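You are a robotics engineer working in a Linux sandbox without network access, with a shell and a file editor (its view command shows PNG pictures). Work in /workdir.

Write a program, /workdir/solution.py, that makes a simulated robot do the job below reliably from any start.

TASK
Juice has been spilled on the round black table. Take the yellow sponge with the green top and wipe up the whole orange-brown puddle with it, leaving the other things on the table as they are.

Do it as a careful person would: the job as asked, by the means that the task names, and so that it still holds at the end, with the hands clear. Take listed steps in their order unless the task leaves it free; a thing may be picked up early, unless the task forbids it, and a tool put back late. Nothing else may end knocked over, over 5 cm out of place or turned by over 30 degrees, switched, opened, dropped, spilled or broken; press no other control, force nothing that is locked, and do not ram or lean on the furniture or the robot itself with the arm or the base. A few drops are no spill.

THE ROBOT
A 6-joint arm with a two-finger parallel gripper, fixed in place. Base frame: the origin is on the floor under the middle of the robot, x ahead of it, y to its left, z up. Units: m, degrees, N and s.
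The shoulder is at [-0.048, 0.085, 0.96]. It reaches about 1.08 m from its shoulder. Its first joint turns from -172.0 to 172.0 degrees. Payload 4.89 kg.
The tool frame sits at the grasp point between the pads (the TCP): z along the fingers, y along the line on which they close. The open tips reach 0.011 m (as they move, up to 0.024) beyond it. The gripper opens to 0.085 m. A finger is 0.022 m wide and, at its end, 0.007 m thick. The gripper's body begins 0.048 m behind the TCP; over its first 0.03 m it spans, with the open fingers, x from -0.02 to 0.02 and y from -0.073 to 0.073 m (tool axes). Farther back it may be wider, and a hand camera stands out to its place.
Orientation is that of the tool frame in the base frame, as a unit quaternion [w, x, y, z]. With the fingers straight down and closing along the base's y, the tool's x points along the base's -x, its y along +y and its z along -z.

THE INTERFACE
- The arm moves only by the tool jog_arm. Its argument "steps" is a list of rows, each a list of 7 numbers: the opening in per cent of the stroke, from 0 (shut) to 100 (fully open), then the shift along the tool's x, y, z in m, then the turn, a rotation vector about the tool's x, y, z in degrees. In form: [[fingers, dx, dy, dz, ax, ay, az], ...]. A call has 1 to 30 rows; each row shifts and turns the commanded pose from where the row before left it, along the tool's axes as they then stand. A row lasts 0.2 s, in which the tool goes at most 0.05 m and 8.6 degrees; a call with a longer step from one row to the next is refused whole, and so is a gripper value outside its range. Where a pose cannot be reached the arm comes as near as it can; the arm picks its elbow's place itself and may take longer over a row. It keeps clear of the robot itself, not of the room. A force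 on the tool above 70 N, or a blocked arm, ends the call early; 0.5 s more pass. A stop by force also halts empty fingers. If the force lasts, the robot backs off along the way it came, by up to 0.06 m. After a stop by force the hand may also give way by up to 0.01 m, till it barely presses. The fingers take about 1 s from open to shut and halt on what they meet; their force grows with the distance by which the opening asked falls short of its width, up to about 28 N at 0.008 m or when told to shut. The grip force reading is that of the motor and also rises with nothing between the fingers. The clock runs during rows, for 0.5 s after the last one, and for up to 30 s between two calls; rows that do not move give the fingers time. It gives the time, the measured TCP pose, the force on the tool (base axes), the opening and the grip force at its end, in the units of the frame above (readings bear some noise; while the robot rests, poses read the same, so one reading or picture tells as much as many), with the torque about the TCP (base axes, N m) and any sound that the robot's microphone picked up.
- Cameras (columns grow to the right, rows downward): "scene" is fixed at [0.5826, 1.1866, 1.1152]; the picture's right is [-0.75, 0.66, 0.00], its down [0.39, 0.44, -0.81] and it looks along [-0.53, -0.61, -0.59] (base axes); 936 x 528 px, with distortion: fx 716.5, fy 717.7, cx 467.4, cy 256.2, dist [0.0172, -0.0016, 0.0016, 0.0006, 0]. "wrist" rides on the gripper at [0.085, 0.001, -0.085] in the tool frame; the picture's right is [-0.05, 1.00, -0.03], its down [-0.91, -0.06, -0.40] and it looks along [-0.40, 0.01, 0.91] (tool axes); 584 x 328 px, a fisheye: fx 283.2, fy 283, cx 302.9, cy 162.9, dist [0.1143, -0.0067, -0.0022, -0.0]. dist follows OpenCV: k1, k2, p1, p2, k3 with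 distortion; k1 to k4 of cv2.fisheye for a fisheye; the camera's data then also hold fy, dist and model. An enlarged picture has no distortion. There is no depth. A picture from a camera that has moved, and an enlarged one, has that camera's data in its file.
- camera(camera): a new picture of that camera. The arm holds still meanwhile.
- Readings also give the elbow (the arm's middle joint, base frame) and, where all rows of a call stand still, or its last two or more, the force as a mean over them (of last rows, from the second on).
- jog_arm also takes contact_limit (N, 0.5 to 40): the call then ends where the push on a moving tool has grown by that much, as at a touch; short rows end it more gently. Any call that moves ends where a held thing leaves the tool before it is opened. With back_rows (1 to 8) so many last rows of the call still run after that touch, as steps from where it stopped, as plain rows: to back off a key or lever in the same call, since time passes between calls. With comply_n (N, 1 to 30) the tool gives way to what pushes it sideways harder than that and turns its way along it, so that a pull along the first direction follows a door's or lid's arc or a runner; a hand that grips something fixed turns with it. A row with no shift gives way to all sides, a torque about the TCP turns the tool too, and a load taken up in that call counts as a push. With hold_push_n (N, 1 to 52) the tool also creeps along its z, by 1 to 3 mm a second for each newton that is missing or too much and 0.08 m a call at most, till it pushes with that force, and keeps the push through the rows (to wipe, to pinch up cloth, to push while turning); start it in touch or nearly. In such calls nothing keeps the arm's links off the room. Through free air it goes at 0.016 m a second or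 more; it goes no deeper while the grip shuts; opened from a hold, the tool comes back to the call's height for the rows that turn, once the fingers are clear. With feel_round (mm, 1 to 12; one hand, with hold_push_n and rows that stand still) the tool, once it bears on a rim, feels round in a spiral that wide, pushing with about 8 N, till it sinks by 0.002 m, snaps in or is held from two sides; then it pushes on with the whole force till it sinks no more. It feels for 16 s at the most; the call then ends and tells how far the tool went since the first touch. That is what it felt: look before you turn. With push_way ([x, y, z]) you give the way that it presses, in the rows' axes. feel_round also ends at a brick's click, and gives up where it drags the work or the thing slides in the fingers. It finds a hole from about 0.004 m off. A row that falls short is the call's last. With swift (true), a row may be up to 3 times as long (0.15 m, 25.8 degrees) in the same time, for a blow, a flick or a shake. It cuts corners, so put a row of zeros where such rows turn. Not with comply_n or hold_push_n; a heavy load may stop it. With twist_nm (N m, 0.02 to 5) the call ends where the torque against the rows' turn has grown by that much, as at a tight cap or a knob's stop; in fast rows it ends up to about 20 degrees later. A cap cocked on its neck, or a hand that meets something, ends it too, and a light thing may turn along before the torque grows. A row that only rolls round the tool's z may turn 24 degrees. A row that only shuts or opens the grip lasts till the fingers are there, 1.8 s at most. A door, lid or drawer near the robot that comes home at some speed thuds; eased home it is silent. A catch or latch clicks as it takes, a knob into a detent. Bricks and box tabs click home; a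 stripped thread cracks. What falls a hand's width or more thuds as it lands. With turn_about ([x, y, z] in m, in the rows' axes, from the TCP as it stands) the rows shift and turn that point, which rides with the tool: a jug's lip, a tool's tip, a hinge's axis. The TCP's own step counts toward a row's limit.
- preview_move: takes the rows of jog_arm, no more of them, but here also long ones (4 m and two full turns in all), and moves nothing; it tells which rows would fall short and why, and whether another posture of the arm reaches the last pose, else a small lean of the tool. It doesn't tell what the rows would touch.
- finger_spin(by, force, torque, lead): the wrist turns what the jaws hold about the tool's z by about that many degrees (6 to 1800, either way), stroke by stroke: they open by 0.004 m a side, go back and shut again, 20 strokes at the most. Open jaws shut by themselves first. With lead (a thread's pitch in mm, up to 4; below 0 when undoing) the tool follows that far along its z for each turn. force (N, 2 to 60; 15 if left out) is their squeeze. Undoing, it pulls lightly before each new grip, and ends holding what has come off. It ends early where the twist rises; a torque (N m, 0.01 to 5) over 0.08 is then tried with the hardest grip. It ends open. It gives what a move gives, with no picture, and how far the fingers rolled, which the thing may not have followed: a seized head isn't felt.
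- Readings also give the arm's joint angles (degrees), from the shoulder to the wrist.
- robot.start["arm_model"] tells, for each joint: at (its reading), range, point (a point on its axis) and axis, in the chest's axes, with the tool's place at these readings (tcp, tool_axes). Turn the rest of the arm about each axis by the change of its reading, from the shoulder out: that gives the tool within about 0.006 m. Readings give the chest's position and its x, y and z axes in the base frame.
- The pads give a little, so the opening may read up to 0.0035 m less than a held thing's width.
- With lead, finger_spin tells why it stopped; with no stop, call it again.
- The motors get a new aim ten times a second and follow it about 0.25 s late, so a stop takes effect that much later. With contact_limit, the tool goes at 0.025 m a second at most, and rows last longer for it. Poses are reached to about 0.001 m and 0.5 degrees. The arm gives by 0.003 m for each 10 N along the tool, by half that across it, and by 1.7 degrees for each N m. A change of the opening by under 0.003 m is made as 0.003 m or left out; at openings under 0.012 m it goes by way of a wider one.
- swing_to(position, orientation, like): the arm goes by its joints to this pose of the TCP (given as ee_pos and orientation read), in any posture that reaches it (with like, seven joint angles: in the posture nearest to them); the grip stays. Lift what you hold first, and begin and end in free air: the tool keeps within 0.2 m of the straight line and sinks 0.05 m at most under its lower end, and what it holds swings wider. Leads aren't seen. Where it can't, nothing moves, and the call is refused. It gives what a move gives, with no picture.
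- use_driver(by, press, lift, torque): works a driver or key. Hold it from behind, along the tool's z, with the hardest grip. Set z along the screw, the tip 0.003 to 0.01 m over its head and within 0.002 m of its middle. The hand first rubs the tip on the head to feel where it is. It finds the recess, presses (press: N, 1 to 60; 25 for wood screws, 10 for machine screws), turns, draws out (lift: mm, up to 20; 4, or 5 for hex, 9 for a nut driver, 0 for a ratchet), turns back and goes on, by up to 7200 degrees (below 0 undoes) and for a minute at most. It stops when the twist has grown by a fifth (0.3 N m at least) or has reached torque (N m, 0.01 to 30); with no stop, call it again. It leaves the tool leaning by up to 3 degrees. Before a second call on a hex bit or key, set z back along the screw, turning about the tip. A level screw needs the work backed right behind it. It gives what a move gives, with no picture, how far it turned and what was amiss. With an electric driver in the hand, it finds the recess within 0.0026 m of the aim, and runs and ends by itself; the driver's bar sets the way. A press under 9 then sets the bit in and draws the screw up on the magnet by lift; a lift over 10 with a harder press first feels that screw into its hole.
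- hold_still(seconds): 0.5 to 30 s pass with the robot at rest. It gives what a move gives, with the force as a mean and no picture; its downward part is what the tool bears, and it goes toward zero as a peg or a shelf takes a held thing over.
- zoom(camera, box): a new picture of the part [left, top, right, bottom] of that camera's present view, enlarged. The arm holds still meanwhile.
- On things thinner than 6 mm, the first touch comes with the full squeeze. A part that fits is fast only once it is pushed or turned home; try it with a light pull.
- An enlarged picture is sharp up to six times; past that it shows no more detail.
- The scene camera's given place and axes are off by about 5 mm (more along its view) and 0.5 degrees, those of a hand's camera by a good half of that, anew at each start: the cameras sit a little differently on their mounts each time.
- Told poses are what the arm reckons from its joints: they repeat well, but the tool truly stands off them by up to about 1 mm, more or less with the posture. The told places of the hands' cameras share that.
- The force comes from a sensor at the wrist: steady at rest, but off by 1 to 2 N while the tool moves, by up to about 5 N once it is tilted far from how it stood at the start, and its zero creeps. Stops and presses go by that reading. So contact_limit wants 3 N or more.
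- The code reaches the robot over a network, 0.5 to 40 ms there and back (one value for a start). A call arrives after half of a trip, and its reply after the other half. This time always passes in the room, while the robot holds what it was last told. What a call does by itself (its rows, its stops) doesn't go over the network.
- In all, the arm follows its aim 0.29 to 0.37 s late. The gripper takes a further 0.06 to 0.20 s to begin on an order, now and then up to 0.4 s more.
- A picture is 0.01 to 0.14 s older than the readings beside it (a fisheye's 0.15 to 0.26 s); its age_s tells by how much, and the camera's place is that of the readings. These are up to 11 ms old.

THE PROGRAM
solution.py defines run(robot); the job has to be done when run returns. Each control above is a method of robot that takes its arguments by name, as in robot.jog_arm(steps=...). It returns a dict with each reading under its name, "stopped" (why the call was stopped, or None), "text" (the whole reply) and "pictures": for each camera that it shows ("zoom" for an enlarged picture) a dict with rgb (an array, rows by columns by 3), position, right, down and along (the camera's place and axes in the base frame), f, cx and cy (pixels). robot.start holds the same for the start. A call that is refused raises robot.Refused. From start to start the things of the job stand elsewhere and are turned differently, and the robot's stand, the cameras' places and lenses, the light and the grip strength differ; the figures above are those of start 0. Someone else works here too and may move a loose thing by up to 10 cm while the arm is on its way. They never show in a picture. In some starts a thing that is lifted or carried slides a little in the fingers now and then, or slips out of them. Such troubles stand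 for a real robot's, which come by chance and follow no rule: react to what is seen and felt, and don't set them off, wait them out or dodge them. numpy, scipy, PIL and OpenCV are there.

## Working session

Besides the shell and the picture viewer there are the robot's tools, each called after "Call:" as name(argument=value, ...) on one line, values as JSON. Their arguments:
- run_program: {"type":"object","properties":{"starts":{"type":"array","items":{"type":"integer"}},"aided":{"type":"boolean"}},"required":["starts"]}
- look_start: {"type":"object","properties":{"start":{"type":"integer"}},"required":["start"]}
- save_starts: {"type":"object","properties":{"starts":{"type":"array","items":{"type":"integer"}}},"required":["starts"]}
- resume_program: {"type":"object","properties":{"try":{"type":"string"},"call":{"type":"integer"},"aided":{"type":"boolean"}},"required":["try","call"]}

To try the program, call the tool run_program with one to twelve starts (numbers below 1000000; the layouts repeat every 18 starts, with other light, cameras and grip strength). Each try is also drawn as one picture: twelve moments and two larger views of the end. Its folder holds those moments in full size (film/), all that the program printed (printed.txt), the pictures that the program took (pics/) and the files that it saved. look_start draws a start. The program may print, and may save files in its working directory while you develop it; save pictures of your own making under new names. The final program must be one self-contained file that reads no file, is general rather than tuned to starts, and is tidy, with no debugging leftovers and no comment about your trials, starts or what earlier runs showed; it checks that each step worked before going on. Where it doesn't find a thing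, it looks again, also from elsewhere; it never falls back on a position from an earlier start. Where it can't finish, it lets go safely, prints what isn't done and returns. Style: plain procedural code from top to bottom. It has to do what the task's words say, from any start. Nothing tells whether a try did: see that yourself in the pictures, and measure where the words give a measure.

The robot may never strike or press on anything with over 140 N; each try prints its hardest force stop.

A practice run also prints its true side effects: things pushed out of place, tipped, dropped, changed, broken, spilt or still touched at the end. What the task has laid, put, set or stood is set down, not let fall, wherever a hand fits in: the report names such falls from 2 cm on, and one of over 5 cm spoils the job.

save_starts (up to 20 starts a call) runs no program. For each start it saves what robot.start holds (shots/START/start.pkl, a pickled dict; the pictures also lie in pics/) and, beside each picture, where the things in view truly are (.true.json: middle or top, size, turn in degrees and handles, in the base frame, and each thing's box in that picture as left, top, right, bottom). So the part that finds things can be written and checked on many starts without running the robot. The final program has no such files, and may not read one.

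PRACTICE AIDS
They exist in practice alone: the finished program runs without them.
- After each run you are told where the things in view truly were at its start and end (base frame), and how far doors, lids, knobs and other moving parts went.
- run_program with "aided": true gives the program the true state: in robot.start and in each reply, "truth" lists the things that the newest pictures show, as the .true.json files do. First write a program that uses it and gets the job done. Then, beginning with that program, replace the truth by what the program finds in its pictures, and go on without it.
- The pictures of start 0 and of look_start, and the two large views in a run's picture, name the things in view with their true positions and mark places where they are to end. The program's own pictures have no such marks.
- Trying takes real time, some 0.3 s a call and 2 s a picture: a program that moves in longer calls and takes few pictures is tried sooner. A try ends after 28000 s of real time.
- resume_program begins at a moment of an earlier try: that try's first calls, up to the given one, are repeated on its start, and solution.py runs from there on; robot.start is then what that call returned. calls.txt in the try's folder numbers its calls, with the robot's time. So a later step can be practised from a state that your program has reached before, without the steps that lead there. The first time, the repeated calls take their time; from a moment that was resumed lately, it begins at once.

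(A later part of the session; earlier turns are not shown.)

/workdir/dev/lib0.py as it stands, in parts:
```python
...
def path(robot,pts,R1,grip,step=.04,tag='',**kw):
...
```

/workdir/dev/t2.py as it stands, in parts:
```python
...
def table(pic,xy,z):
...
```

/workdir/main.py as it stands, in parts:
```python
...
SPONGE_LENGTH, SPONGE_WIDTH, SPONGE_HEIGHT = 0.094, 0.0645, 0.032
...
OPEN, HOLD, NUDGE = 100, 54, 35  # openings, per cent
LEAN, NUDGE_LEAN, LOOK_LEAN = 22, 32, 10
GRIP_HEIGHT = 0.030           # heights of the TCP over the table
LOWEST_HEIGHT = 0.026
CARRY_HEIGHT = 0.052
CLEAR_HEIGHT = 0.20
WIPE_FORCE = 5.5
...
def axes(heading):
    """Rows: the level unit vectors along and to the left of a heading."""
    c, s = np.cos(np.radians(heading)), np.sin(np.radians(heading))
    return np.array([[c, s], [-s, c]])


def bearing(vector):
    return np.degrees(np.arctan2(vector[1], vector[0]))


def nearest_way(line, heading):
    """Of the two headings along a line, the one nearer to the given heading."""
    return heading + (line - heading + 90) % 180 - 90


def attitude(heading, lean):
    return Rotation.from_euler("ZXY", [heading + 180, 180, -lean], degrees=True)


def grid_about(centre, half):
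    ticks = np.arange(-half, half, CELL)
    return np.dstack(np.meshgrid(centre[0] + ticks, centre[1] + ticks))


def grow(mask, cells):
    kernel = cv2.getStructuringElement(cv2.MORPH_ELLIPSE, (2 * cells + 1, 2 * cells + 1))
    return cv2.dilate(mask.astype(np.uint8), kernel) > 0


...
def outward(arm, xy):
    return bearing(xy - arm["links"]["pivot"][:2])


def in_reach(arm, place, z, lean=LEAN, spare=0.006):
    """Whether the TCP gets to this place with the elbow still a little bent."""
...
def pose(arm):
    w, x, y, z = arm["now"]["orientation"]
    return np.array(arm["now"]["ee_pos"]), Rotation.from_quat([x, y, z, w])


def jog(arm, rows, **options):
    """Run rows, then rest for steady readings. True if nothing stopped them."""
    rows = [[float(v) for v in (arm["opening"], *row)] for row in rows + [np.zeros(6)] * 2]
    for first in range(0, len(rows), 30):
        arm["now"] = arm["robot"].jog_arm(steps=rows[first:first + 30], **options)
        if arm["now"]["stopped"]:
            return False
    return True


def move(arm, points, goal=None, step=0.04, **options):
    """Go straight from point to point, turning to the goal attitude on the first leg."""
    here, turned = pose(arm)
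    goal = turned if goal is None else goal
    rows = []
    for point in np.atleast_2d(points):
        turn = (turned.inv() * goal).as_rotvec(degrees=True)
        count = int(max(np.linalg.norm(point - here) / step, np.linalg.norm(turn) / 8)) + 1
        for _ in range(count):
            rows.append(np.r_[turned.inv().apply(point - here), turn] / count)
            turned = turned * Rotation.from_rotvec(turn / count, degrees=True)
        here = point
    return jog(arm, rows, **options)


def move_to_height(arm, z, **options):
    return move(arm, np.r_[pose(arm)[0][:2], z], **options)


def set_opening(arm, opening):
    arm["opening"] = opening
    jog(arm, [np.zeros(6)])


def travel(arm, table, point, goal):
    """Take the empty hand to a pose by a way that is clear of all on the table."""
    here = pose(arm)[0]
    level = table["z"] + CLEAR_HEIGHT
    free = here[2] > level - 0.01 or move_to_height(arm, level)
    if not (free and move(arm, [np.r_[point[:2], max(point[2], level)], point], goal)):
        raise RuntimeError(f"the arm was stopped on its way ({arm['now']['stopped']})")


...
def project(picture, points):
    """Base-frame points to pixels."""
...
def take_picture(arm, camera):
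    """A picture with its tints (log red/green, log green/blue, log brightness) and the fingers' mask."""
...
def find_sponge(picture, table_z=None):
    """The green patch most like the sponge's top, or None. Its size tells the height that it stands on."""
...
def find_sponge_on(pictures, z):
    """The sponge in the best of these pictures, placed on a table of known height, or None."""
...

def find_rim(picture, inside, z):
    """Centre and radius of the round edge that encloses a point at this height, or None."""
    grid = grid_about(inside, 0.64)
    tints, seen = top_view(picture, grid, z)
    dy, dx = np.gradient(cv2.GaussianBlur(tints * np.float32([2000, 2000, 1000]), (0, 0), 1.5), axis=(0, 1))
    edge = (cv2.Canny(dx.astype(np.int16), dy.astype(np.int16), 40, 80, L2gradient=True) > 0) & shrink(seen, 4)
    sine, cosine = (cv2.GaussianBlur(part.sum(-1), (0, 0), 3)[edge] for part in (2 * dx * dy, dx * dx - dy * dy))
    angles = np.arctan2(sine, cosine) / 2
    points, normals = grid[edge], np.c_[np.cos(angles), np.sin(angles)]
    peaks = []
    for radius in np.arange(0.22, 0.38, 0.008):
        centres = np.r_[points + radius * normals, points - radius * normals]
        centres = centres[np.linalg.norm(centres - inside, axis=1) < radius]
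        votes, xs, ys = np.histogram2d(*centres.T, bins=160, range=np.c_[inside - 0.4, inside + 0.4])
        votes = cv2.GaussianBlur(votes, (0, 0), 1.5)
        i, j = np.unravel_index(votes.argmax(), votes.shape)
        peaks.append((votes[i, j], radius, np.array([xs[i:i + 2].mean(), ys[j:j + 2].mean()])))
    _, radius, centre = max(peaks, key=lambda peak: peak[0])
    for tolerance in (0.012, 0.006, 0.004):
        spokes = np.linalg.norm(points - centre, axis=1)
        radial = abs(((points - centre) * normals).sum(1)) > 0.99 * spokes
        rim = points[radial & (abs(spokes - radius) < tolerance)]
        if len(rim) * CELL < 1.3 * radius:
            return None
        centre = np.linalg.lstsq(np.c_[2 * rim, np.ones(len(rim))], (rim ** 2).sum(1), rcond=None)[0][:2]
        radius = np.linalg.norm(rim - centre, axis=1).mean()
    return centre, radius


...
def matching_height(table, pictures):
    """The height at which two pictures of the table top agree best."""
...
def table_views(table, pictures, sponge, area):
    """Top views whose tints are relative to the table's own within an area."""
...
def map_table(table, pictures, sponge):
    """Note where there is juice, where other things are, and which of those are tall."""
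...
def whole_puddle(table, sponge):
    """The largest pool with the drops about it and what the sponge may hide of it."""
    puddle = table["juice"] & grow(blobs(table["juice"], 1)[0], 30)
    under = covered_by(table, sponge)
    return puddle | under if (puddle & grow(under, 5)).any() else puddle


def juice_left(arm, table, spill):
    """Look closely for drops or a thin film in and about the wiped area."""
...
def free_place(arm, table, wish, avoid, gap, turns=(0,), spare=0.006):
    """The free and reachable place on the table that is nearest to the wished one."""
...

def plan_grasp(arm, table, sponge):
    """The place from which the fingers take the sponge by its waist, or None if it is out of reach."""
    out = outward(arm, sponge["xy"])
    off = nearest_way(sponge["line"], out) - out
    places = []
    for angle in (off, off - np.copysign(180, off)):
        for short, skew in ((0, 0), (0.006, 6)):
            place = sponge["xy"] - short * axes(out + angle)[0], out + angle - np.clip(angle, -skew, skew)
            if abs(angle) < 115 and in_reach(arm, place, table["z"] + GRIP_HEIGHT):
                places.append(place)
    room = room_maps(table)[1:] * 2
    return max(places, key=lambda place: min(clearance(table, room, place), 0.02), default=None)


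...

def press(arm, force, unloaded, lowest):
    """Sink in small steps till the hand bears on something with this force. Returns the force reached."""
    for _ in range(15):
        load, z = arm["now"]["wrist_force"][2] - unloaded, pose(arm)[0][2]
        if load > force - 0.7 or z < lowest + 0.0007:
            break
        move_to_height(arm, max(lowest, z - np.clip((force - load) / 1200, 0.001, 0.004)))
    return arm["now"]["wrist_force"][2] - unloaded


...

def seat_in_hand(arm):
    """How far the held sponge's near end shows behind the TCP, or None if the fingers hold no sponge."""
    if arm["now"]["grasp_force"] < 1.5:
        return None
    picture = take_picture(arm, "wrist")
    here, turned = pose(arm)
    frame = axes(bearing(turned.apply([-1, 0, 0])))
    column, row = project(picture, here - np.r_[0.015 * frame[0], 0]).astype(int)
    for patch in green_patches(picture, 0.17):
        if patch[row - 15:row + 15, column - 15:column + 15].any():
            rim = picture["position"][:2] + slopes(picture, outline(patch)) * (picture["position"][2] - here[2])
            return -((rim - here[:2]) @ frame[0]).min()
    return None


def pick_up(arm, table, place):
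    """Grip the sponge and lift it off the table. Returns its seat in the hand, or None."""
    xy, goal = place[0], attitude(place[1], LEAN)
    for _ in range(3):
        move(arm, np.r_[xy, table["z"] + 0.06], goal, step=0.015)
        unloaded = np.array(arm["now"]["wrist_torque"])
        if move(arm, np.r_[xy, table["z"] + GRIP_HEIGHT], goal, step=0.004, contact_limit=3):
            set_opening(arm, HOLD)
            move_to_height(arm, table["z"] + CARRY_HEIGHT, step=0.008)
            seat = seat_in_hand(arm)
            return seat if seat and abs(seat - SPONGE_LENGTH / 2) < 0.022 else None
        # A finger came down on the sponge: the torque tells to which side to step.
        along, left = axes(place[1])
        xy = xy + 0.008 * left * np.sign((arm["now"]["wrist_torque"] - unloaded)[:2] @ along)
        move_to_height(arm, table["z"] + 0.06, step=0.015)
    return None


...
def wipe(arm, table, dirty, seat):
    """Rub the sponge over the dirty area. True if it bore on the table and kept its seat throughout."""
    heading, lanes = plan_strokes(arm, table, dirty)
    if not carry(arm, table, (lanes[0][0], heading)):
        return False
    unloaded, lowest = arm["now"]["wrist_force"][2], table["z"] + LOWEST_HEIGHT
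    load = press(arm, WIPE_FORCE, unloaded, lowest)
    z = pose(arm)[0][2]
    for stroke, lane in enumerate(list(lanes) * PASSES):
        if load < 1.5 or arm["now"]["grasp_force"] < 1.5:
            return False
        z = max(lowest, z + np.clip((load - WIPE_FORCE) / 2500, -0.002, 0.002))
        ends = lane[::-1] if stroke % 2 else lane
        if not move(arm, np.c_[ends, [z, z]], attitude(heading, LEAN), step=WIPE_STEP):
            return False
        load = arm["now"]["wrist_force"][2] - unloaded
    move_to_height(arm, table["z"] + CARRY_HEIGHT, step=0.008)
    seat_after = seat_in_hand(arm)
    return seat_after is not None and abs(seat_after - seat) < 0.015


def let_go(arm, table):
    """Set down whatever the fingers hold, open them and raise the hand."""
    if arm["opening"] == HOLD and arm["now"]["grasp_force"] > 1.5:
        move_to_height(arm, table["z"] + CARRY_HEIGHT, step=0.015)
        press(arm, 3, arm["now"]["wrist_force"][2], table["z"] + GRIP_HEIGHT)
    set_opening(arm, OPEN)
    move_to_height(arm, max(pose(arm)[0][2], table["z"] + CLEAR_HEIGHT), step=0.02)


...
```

```bash
cd /workdir; python3 - <<'E'
s=open('main.py').read()
a=s.index('def press('); b=s.index('def seat_in_hand(')
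s=s[:a]+'''def press(arm, force, unloaded, first, lowest):
    """Sink to a first height, then in small steps till the hand bears with this force. Returns the force reached."""
    z = first
    for _ in range(12):
        move_to_height(arm, z, step=0.005)
        load, z = arm["now"]["wrist_force"][2] - unloaded, pose(arm)[0][2]
        if load > force - 0.7 or z < lowest + 0.001:
            break
        z = max(lowest, z - np.clip((force - load) / 800, 0.0015, 0.005))
    return load


def look_at_sponge(arm, table, place):
    travel(arm, table, np.r_[place[0] - 0.03 * axes(place[1])[0], table["z"] + 0.12], attitude(place[1], LEAN))
    return find_sponge(take_picture(arm, "wrist"), table["seen_z"])


def draw_nearer(arm, table, sponge):
    """Slide a sponge that is too far out to be gripped into reach, with the fingertips on its far half.

    Each pull is shorter than the way that would tip the sponge over.
    """
    set_opening(arm, NUDGE)
    top, bite, before = table["z"] + SPONGE_HEIGHT, 0.018, None
    for _ in range(8):
        out = outward(arm, sponge["xy"])
        sponge = look_at_sponge(arm, table, (sponge["xy"], out))
        if sponge is None or plan_grasp(arm, table, sponge, spare=0.018):
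            break
        if before is not None and np.linalg.norm(sponge["xy"] - before) < 0.01:
            bite = min(bite + 0.005, 0.03)
        before = sponge["xy"]
        goal, _ = free_place(arm, table, (before, nearest_way(sponge["line"], out)), table["juice"], 0.005, spare=0.03)
        pull = 0.03 * axes(bearing(goal - before))[0]
        spots = [before + reach * axes(out)[0] for reach in np.linspace(bite, 0, 7)]
        spots = [xy for xy in spots if in_reach(arm, (xy, out), top + 0.017, NUDGE_LEAN, 0.002)]
        if not spots:
            raise RuntimeError("the sponge is out of reach")
        move(arm, np.r_[spots[0], top + 0.04], attitude(out, NUDGE_LEAN), step=0.02)
        if press(arm, 4, arm["now"]["wrist_force"][2], top + 0.023, top + 0.01) > 1.5:
            move(arm, pose(arm)[0] + np.r_[pull, 0], step=0.005)
        move_to_height(arm, top + 0.07, step=0.01)
    set_opening(arm, OPEN)


def close_in(arm, table, sponge):
    """Look at the sponge from near by and from just above. Returns it as last seen, or None if it has gone."""
    place = plan_grasp(arm, table, sponge)
    if place is None:
        return sponge
    seen = look_at_sponge(arm, table, place)
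    if not same_pose(seen, sponge):
        return None
    if not move(arm, np.r_[place[0], table["z"] + 0.075], attitude(place[1], LEAN), step=0.02):
        return None
    last = find_sponge(take_picture(arm, "wrist"), table["seen_z"])
    return last if same_pose(last, seen) else None


'''+s[b:]
s=s.replace('''def find_rim(''','''def same_pose(seen, sponge):
    return (seen is not None and np.linalg.norm(seen["xy"] - sponge["xy"]) < 0.02
            and abs(nearest_way(seen["line"], sponge["line"]) - sponge["line"]) < 15)


def find_rim(''',1)
s=s.replace('def plan_grasp(arm, table, sponge):','def plan_grasp(arm, table, sponge, spare=0.006):').replace('''if abs(angle) < 115 and in_reach(arm, place, table["z"] + GRIP_HEIGHT):''','''if abs(angle) < 115 and in_reach(arm, place, table["z"] + GRIP_HEIGHT, spare=spare):''')
s=s.replace('''    off = nearest_way(sponge["line"], out) - out
''','''    off = (nearest_way(sponge["line"], hand_heading(arm)) - out + 180) % 360 - 180
''')
s=s.replace('''def jog(''','''def hand_heading(arm):
    return bearing(pose(arm)[1].apply([-1, 0, 0]))


def jog(''',1)
s=s.replace('''    here, turned = pose(arm)
    frame = axes(bearing(turned.apply([-1, 0, 0])))
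    column, row = project(picture, here - np.r_[0.015 * frame[0], 0]).astype(int)''','''    here, along = pose(arm)[0], axes(hand_heading(arm))[0]
    column, row = project(picture, here - np.r_[0.015 * along, 0]).astype(int)''').replace('@ frame[0]).min()','@ along).min()')
s=s.replace('''    here, turned = pose(arm)
    turn = (bearing(turned.apply([-1, 0, 0])) - place[1] + 180) % 360 - 180''','''    here = pose(arm)[0]
    turn = (hand_heading(arm) - place[1] + 180) % 360 - 180''')
s=s.replace('22, 32, 10','22, 35, 10').replace('if seat and abs(seat - SPONGE_LENGTH / 2) < 0.022 else','if seat and 0.035 < seat < 0.08 else')
s=s.replace('press(arm, WIPE_FORCE, unloaded, lowest)','press(arm, WIPE_FORCE, unloaded, table["z"] + TOUCH_HEIGHT, lowest)')
s=s.replace('''press(arm, 3, arm["now"]["wrist_force"][2], table["z"] + GRIP_HEIGHT)''','''press(arm, 3, arm["now"]["wrist_force"][2], table["z"] + TOUCH_HEIGHT, table["z"] + GRIP_HEIGHT)''')
s=s.replace('CARRY_HEIGHT = 0.052','TOUCH_HEIGHT = 0.037\nCARRY_HEIGHT = 0.052')
open('main.py','w').write(s)
E
cat >> dev/trace.py <<'E'
import builtins as _b
_F=[]
def print(*a):
    _F.append(' '.join(str(x) for x in a))
    if _F[-1].startswith('The '): _b.print(_F[-1])
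    open('trace.txt','w').write('\n'.join(_F)+'\n')
E
cat main.py dev/trace.py > solution.py
```

```text
(no output)
```

Call:
run_program(starts=[1,2,3,4,5,7,9,11,13,14,15,16])

```text
start 1: the program ran to its end; ended at 111 s after 47 calls; force stops 0; side effects: none; picture: runs/009_start1/film.png
truly, at the start (base frame, m): sponge middle [0.214, 0.943, 0.566]; tube cap middle [0.037, 0.645, 0.628], turned -20.0 degrees; vitamin tube middle [0.037, 0.645, 0.59], turned -20.0 degrees
truly, at the end (base frame, m): sponge middle [0.215, 0.941, 0.566]; sweet bag middle [-0.133, 0.844, 0.604], turned -15.0 degrees; tube cap middle [0.037, 0.645, 0.628], turned -20.0 degrees; appointment card middle [0.108, 0.742, 0.55], turned -15.0 degrees; felt fox middle [-0.167, 0.912, 0.59], turned -10.0 degrees; vitamin tube middle [0.037, 0.645, 0.59], turned -20.0 degrees; drinking glass middle [-0.17, 0.726, 0.612], turned -30.0 degrees; round table middle [0.04, 0.786, 0.274], turned -10.0 degrees
The juice is wiped up and the sponge is back on the table.

start 2: the program ran to its end; ended at 466 s after 233 calls; force stops 0; side effects: none; picture: runs/009_start2/film.png
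truly, at the start (base frame, m): sponge middle [0.414, 0.752, 0.56]; drinking glass middle [0.019, 0.682, 0.607], turned -41.0 degrees; tube cap middle [0.208, 0.564, 0.622], turned -31.0 degrees; vitamin tube middle [0.208, 0.564, 0.585], turned -31.0 degrees; sweet bag middle [0.078, 0.791, 0.599], turned -26.0 degrees
truly, at the end (base frame, m): sponge middle [0.428, 0.728, 0.56]; appointment card middle [0.295, 0.646, 0.544], turned -26.0 degrees; tube cap middle [0.208, 0.564, 0.622], turned -31.0 degrees; vitamin tube middle [0.208, 0.564, 0.585], turned -31.0 degrees; round table middle [0.237, 0.702, 0.269], turned -21.0 degrees; sweet bag middle [0.078, 0.791, 0.599], turned -26.0 degrees; felt fox middle [0.058, 0.864, 0.585], turned -21.0 degrees; drinking glass middle [0.019, 0.682, 0.607], turned -41.0 degrees
The wiping is not finished: juice is left on the table.

start 3: the program ran to its end; ended at 114 s after 46 calls; force stops 0; side effects: none; picture: runs/009_start3/film.png
truly, at the start (base frame, m): sponge middle [0.381, 0.855, 0.564]; tube cap middle [0.158, 0.626, 0.626], turned -25.0 degrees; drinking glass middle [-0.04, 0.727, 0.61], turned -35.0 degrees; vitamin tube middle [0.158, 0.626, 0.589], turned -25.0 degrees; sweet bag middle [0.009, 0.842, 0.603], turned -20.0 degrees; appointment card middle [0.237, 0.716, 0.548], turned -20.0 degrees; felt fox middle [-0.018, 0.913, 0.589], turned -15.0 degrees
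truly, at the end (base frame, m): sponge middle [0.382, 0.853, 0.564]; sweet bag middle [0.009, 0.842, 0.603], turned -20.0 degrees; felt fox middle [-0.018, 0.913, 0.589], turned -15.0 degrees; appointment card middle [0.237, 0.716, 0.548], turned -20.0 degrees; tube cap middle [0.158, 0.626, 0.626], turned -25.0 degrees; vitamin tube middle [0.158, 0.626, 0.589], turned -25.0 degrees; drinking glass middle [-0.04, 0.727, 0.61], turned -35.0 degrees; round table middle [0.174, 0.766, 0.273], turned -15.0 degrees; black dish middle [-0.237, 0.978, 0.728], turned -29.0 degrees
The juice is wiped up and the sponge is back on the table.

start 4: the program ran to its end; ended at 226 s after 106 calls; force stops 0; side effects: none; picture: runs/009_start4/film.png
truly, at the start (base frame, m): sponge middle [0.474, 0.852, 0.572]; tube cap middle [0.228, 0.637, 0.634], turned -32.0 degrees; vitamin tube middle [0.228, 0.637, 0.597], turned -32.0 degrees; drinking glass middle [0.043, 0.76, 0.619], turned -42.0 degrees; appointment card middle [0.318, 0.717, 0.556], turned -27.0 degrees; sweet bag middle [0.105, 0.868, 0.611], turned -27.0 degrees
truly, at the end (base frame, m): sponge middle [0.476, 0.852, 0.572]; appointment card middle [0.318, 0.717, 0.556], turned -27.0 degrees; tube cap middle [0.228, 0.637, 0.634], turned -32.0 degrees; vitamin tube middle [0.228, 0.637, 0.597], turned -32.0 degrees; round table middle [0.261, 0.774, 0.281], turned -22.0 degrees; sweet bag middle [0.103, 0.869, 0.611], turned -25.0 degrees; felt fox middle [0.086, 0.941, 0.597], turned -22.0 degrees
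The wiping is not finished: the juice is out of reach or hemmed in by other things.

start 5: the program ran to its end; ended at 114 s after 47 calls; force stops 0; side effects: none; picture: runs/009_start5/film.png
truly, at the start (base frame, m): sponge middle [0.29, 0.854, 0.569]; drinking glass middle [-0.1, 0.722, 0.615], turned -30.0 degrees; flower pot middle [-0.504, 0.782, 0.795], turned -40.0 degrees
truly, at the end (base frame, m): sponge middle [0.29, 0.853, 0.569]; sweet bag middle [-0.062, 0.84, 0.607], turned -15.0 degrees; felt fox middle [-0.095, 0.908, 0.593], turned -10.0 degrees; appointment card middle [0.177, 0.736, 0.553], turned -15.0 degrees; tube cap middle [0.106, 0.639, 0.63], turned -20.0 degrees; vitamin tube middle [0.106, 0.639, 0.593], turned -20.0 degrees; drinking glass middle [-0.1, 0.722, 0.615], turned -30.0 degrees; round table middle [0.11, 0.78, 0.277], turned -10.0 degrees
The juice is wiped up and the sponge is back on the table.

start 7: the program ran to its end; ended at 111 s after 47 calls; force stops 0; side effects: none; picture: runs/009_start7/film.png
truly, at the start (base frame, m): sponge middle [0.384, 0.88, 0.571]; tube cap middle [0.168, 0.64, 0.633], turned -23.0 degrees; vitamin tube middle [0.168, 0.64, 0.595], turned -23.0 degrees; appointment card middle [0.244, 0.733, 0.555], turned -18.0 degrees; drinking glass middle [-0.034, 0.734, 0.617], turned -33.0 degrees
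truly, at the end (base frame, m): sponge middle [0.385, 0.878, 0.571]; sweet bag middle [0.011, 0.85, 0.609], turned -18.0 degrees; felt fox middle [-0.018, 0.92, 0.595], turned -13.0 degrees; appointment card middle [0.244, 0.733, 0.555], turned -18.0 degrees; tube cap middle [0.168, 0.64, 0.633], turned -23.0 degrees; vitamin tube middle [0.168, 0.64, 0.595], turned -23.0 degrees; drinking glass middle [-0.034, 0.734, 0.617], turned -33.0 degrees; round table middle [0.179, 0.78, 0.279], turned -13.0 degrees; black dish middle [-0.224, 0.99, 0.735], turned -12.0 degrees
The juice is wiped up and the sponge is back on the table.

start 9: the program ran to its end; ended at 430 s after 231 calls; force stops 0; side effects: none; picture: runs/009_start9/film.png
truly, at the start (base frame, m): sponge middle [0.288, 0.802, 0.558]; tube cap middle [0.09, 0.673, 0.62], turned -21.0 degrees; vitamin tube middle [0.09, 0.673, 0.583], turned -21.0 degrees; drinking glass middle [-0.115, 0.758, 0.604], turned -31.0 degrees; appointment card middle [0.163, 0.769, 0.542], turned -16.0 degrees; sweet bag middle [-0.075, 0.876, 0.597], turned -16.0 degrees
truly, at the end (base frame, m): sponge middle [0.281, 0.819, 0.558]; appointment card middle [0.163, 0.769, 0.542], turned -16.0 degrees; tube cap middle [0.09, 0.673, 0.62], turned -21.0 degrees; vitamin tube middle [0.09, 0.673, 0.583], turned -21.0 degrees; round table middle [0.096, 0.814, 0.267], turned -11.0 degrees; sweet bag middle [-0.075, 0.876, 0.597], turned -16.0 degrees; drinking glass middle [-0.115, 0.758, 0.604], turned -31.0 degrees; felt fox middle [-0.108, 0.945, 0.583], turned -11.0 degrees
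The wiping is not finished: juice is left on the table.

start 11: the program ran to its end; ended at 111 s after 47 calls; force stops 0; side effects: none; picture: runs/009_start11/film.png
truly, at the start (base frame, m): sponge middle [0.333, 0.821, 0.557]; tube cap middle [0.144, 0.604, 0.619], turned -22.0 degrees; vitamin tube middle [0.144, 0.604, 0.581], turned -22.0 degrees; appointment card middle [0.217, 0.699, 0.541], turned -17.0 degrees
truly, at the end (base frame, m): sponge middle [0.337, 0.821, 0.557]; sweet bag middle [-0.019, 0.809, 0.595], turned -17.0 degrees; felt fox middle [-0.051, 0.878, 0.581], turned -12.0 degrees; appointment card middle [0.217, 0.699, 0.541], turned -17.0 degrees; tube cap middle [0.144, 0.604, 0.619], turned -22.0 degrees; vitamin tube middle [0.144, 0.604, 0.581], turned -22.0 degrees; drinking glass middle [-0.061, 0.692, 0.603], turned -32.0 degrees; round table middle [0.151, 0.745, 0.265], turned -12.0 degrees
The juice is wiped up and the sponge is back on the table.

start 13: the program ran to its end; ended at 111 s after 46 calls; force stops 0; side effects: none; picture: runs/009_start13/film.png
truly, at the start (base frame, m): sponge middle [0.486, 0.761, 0.575]; drinking glass middle [0.051, 0.745, 0.621], turned -42.0 degrees; flower pot middle [-0.332, 0.885, 0.801], turned -52.0 degrees; tube cap middle [0.236, 0.622, 0.637], turned -32.0 degrees; sweet bag middle [0.112, 0.853, 0.614], turned -27.0 degrees; vitamin tube middle [0.236, 0.622, 0.6], turned -32.0 degrees; black dish middle [-0.13, 1.017, 0.739], turned -31.0 degrees
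truly, at the end (base frame, m): sponge middle [0.488, 0.761, 0.575]; sweet bag middle [0.112, 0.853, 0.614], turned -27.0 degrees; felt fox middle [0.094, 0.926, 0.6], turned -22.0 degrees; appointment card middle [0.326, 0.702, 0.559], turned -27.0 degrees; tube cap middle [0.236, 0.622, 0.637], turned -32.0 degrees; vitamin tube middle [0.236, 0.622, 0.6], turned -32.0 degrees; drinking glass middle [0.051, 0.745, 0.621], turned -42.0 degrees; round table middle [0.268, 0.759, 0.284], turned -22.0 degrees
The juice is wiped up and the sponge is back on the table.

start 14: the program ran to its end; ended at 228 s after 108 calls; force stops 0; side effects: none; picture: runs/009_start14/film.png
truly, at the start (base frame, m): sponge middle [0.287, 0.873, 0.561]; tube cap middle [0.097, 0.651, 0.623], turned -18.0 degrees; vitamin tube middle [0.097, 0.651, 0.585], turned -18.0 degrees; drinking glass middle [-0.112, 0.726, 0.607], turned -28.0 degrees
truly, at the end (base frame, m): sponge middle [0.28, 0.863, 0.561]; appointment card middle [0.165, 0.75, 0.545], turned -13.0 degrees; tube cap middle [0.097, 0.651, 0.623], turned -18.0 degrees; vitamin tube middle [0.097, 0.651, 0.585], turned -18.0 degrees; round table middle [0.096, 0.792, 0.269], turned -8.0 degrees; sweet bag middle [-0.078, 0.845, 0.599], turned -13.0 degrees; felt fox middle [-0.114, 0.912, 0.585], turned -8.0 degrees
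The wiping is not finished: the juice is out of reach or hemmed in by other things.

start 15: the program ran to its end; ended at 22 s after 11 calls; force stops 0; side effects: sponge was laid on the spill, not wiped over it; picture: runs/009_start15/film.png
truly, at the start (base frame, m): sponge middle [0.243, 0.954, 0.573]; tube cap middle [0.058, 0.668, 0.635], turned -20.0 degrees
truly, at the end (base frame, m): sponge middle [0.243, 0.954, 0.573]; sweet bag middle [-0.113, 0.867, 0.612], turned -15.0 degrees; tube cap middle [0.058, 0.668, 0.635], turned -20.0 degrees; appointment card middle [0.128, 0.765, 0.557], turned -15.0 degrees; vitamin tube middle [0.058, 0.668, 0.598], turned -20.0 degrees; drinking glass middle [-0.15, 0.748, 0.619], turned -30.0 degrees; felt fox middle [-0.147, 0.934, 0.598], turned -10.0 degrees; round table middle [0.06, 0.809, 0.282], turned -10.0 degrees
The wiping is not finished: the arm was stopped on its way (stopped in row 3: the held thing left the tool; the commanded pose is now the measured one).

start 16: the program ran to its end; ended at 114 s after 47 calls; force stops 0; side effects: none; picture: runs/009_start16/film.png
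truly, at the start (base frame, m): sponge middle [0.275, 0.778, 0.558]; tube cap middle [0.084, 0.66, 0.62], turned -20.0 degrees; vitamin tube middle [0.084, 0.66, 0.582], turned -20.0 degrees; appointment card middle [0.156, 0.757, 0.542], turned -15.0 degrees
truly, at the end (base frame, m): sponge middle [0.275, 0.78, 0.558]; sweet bag middle [-0.083, 0.862, 0.596], turned -15.0 degrees; felt fox middle [-0.116, 0.93, 0.582], turned -10.0 degrees; appointment card middle [0.156, 0.757, 0.542], turned -15.0 degrees; tube cap middle [0.084, 0.66, 0.62], turned -20.0 degrees; vitamin tube middle [0.084, 0.66, 0.582], turned -20.0 degrees; drinking glass middle [-0.122, 0.744, 0.604], turned -30.0 degrees; round table middle [0.089, 0.801, 0.266], turned -10.0 degrees; black dish middle [-0.345, 0.983, 0.722], turned -39.0 degrees
The juice is wiped up and the sponge is back on the table.
```

```bash
cd /workdir; for i in 2 4 9 14; do echo == $i; grep -E '^(juice_left|plan_strokes|wipe|whole|pick_up)' runs/009_start$i/trace.txt | cut -c1-150 | head -12; done; echo == 15; tail -8 runs/009_start15/trace.txt | cut -c1-230
cat > dev/insp.py <<'E'
import sys,pickle,re; sys.path.insert(0,'/workdir')
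import numpy as np, cv2, main as M
from PIL import Image
class Fake:
    def __init__(s,p): s.p=p
    def camera(s,camera): return {'pictures':{camera:s.p}}
def pics(run):
    out=[]
    for p,now in pickle.load(open(f'/workdir/runs/{run}/log.pkl','rb')):
        q=M.take_picture({'robot':Fake(p),'now':now},'wrist' if p['model']=='fisheye' else 'scene'); q['now']=now; out.append(q)
    return out
def setup(run):
    P=pics(run)
    sp=M.find_sponge(P[0]); rim=M.find_rim(P[0],sp['xy'],sp['z'])
    T={'centre':rim[0],'radius':rim[1],'z':sp['z'],'grid':M.grid_about(rim[0],.42)}
    T['seen_z']=M.matching_height(T,P[1:3]); T['centre'],T['radius']=M.find_rim(P[1],T['centre'],T['seen_z'])
    sp=M.find_sponge_on(P[1:3],T['seen_z']); M.map_table(T,P[1:3],sp)
    spill=M.whole_puddle(T,sp)
    k=[i for i,p in enumerate(P) if i>2 and abs(p['now']['ee_pos'][2]-T['seen_z']-.2)<.03]
    return P,T,spill,[P[i:i+2] for i in k[::2]]
if __name__=='__main__':
    rows=[]
    for run in sys.argv[1:]:
        P,T,spill,ins=setup(run); pp=ins[0]
        M.look_from_two_sides=lambda *a,**k:pp
        left=M.juice_left(None,T,spill)
        r,c=np.argwhere(spill).mean(0).astype(int); sl=np.s_[r-80:r+80,c-100:c+100]
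        row=[]
        for p in pp:
            uv=M.project(p,np.dstack([T['grid'],np.full(spill.shape,T['seen_z'])])).astype(np.float32)
            im=np.clip(cv2.remap(p['rgb'],uv,None,1)*1.7,0,255).astype(np.uint8)
            t,seen=M.table_views(T,[p],None,M.grow(spill,35))[0]
            ch=np.clip(128+700*np.dstack([t[...,0],0*t[...,0],-t[...,1]]),0,255).astype(np.uint8)
            for x in(im,ch):
                for m,col in((spill,(0,255,255)),(left,(255,0,255)),(T['tall'],(255,255,255))): x[M.grow(m,2)&~M.grow(m,1)]=col
                row.append(x[sl][::-1])
        rows.append(np.hstack(row))
    Image.fromarray(cv2.resize(np.vstack(rows),None,fx=2,fy=2)).save('/workdir/pics/z.png')
E
python3 dev/insp.py 009_start2 009_start4 009_start9 009_start14
```

```text
== 2
whole_puddle -> <(420, 420) sum 1558> 
pick_up -> None 
pick_up -> 0.0533 
plan_strokes -> (72.7906, [[[0.3651 0.7627]  [0.2349 0.803 ]] [[0.3765 0.7993]  [0.2462 0.8396]]]) 
wipe -> False 
pick_up -> None 
pick_up -> None 
pick_up -> 0.0350 
plan_strokes -> (72.7906, [[[0.3651 0.7627]  [0.2349 0.803 ]] [[0.3765 0.7993]  [0.2462 0.8396]]]) 
wipe -> False 
pick_up -> None 
pick_up -> None 
== 4
whole_puddle -> <(420, 420) sum 1719> 
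pick_up -> 0.0619 
plan_strokes -> (72.7548, [[[0.3906 0.8347]  [0.2561 0.8764]] [[0.4032 0.8755]  [0.2688 0.9172]]]) 
wipe -> True 
juice_left -> <(420, 420) sum 112> 
pick_up -> 0.0628 
plan_strokes -> (109.8877, [[[0.263  0.9223]  [0.2005 0.8997]] [[0.2596 0.9317]  [0.1971 0.9091]]]) 
wipe -> True 
juice_left -> <(420, 420) sum 349> 
pick_up -> 0.0608 
== 9
whole_puddle -> <(420, 420) sum 1530> 
pick_up -> 0.0574 
plan_strokes -> (85.0406, [[[0.2026 0.8914]  [0.0692 0.9029]] [[0.2058 0.9285]  [0.0724 0.94  ]]]) 
wipe -> False 
pick_up -> None 
pick_up -> None 
pick_up -> 0.0566 
plan_strokes -> (85.0406, [[[0.2026 0.8914]  [0.0692 0.9029]] [[0.2058 0.9285]  [0.0724 0.94  ]]]) 
wipe -> False 
pick_up -> None 
pick_up -> None 
pick_up -> None 
== 14
whole_puddle -> <(420, 420) sum 1636> 
pick_up -> 0.0558 
plan_strokes -> (84.9955, [[[0.2029 0.8719]  [0.0646 0.884 ]] [[0.2063 0.9111]  [0.068  0.9232]]]) 
wipe -> True 
juice_left -> <(420, 420) sum 71> 
pick_up -> 0.0572 
plan_strokes -> (137.5758, [[[ 0.0459  0.9082]  [ 0.0039  0.8623]] [[ 0.0385  0.9149]  [-0.0035  0.869 ]]]) 
wipe -> True 
juice_left -> <(420, 420) sum 274> 
pick_up -> 0.0571 
== 15
close_in -> {xy:[0.2453 0.9554], line:-19.0925, z:0.5490, misfit:0.1374} 
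plan_grasp -> None 
   jog 17.1 [0.0331, 0.8463, 0.5825] F [-0.4, -3.0, 20.4] T [0.02, 0.03, -0.02] w 0.0265 g 0.9 el 67.8  
   jog 18.1 [0.0331, 0.8448, 0.6484] F [-0.2, 0.2, -0.5] T [-0.02, -0.04, -0.02] w 0.0301 g 0.2 el 72.0 stopped in row 3: the held thing left the tool; the commanded pose is now the measured one 
   jog 19.9 [0.0331, 0.8444, 0.6484] F [0.3, -0.2, -0.6] T [0.04, 0.03, 0.0] w 0.0848 g 0.0 el 72.1  
   jog 22.2 [0.0332, 0.8451, 0.7562] F [0.3, -0.4, -0.5] T [0.06, 0.03, -0.02] w 0.0848 g 0.0 el 74.6  
let_go -> None 
The wiping is not finished: the arm was stopped on its way (stopped in row 3: the held thing left the tool; the commanded pose is now the measured one).Traceback (most recent call last):
  File "/workdir/dev/insp.py", line 24, in <module>
    P,T,spill,ins=setup(run); pp=ins[0]
                                 ~~~^^^
IndexError: list index out of range
```

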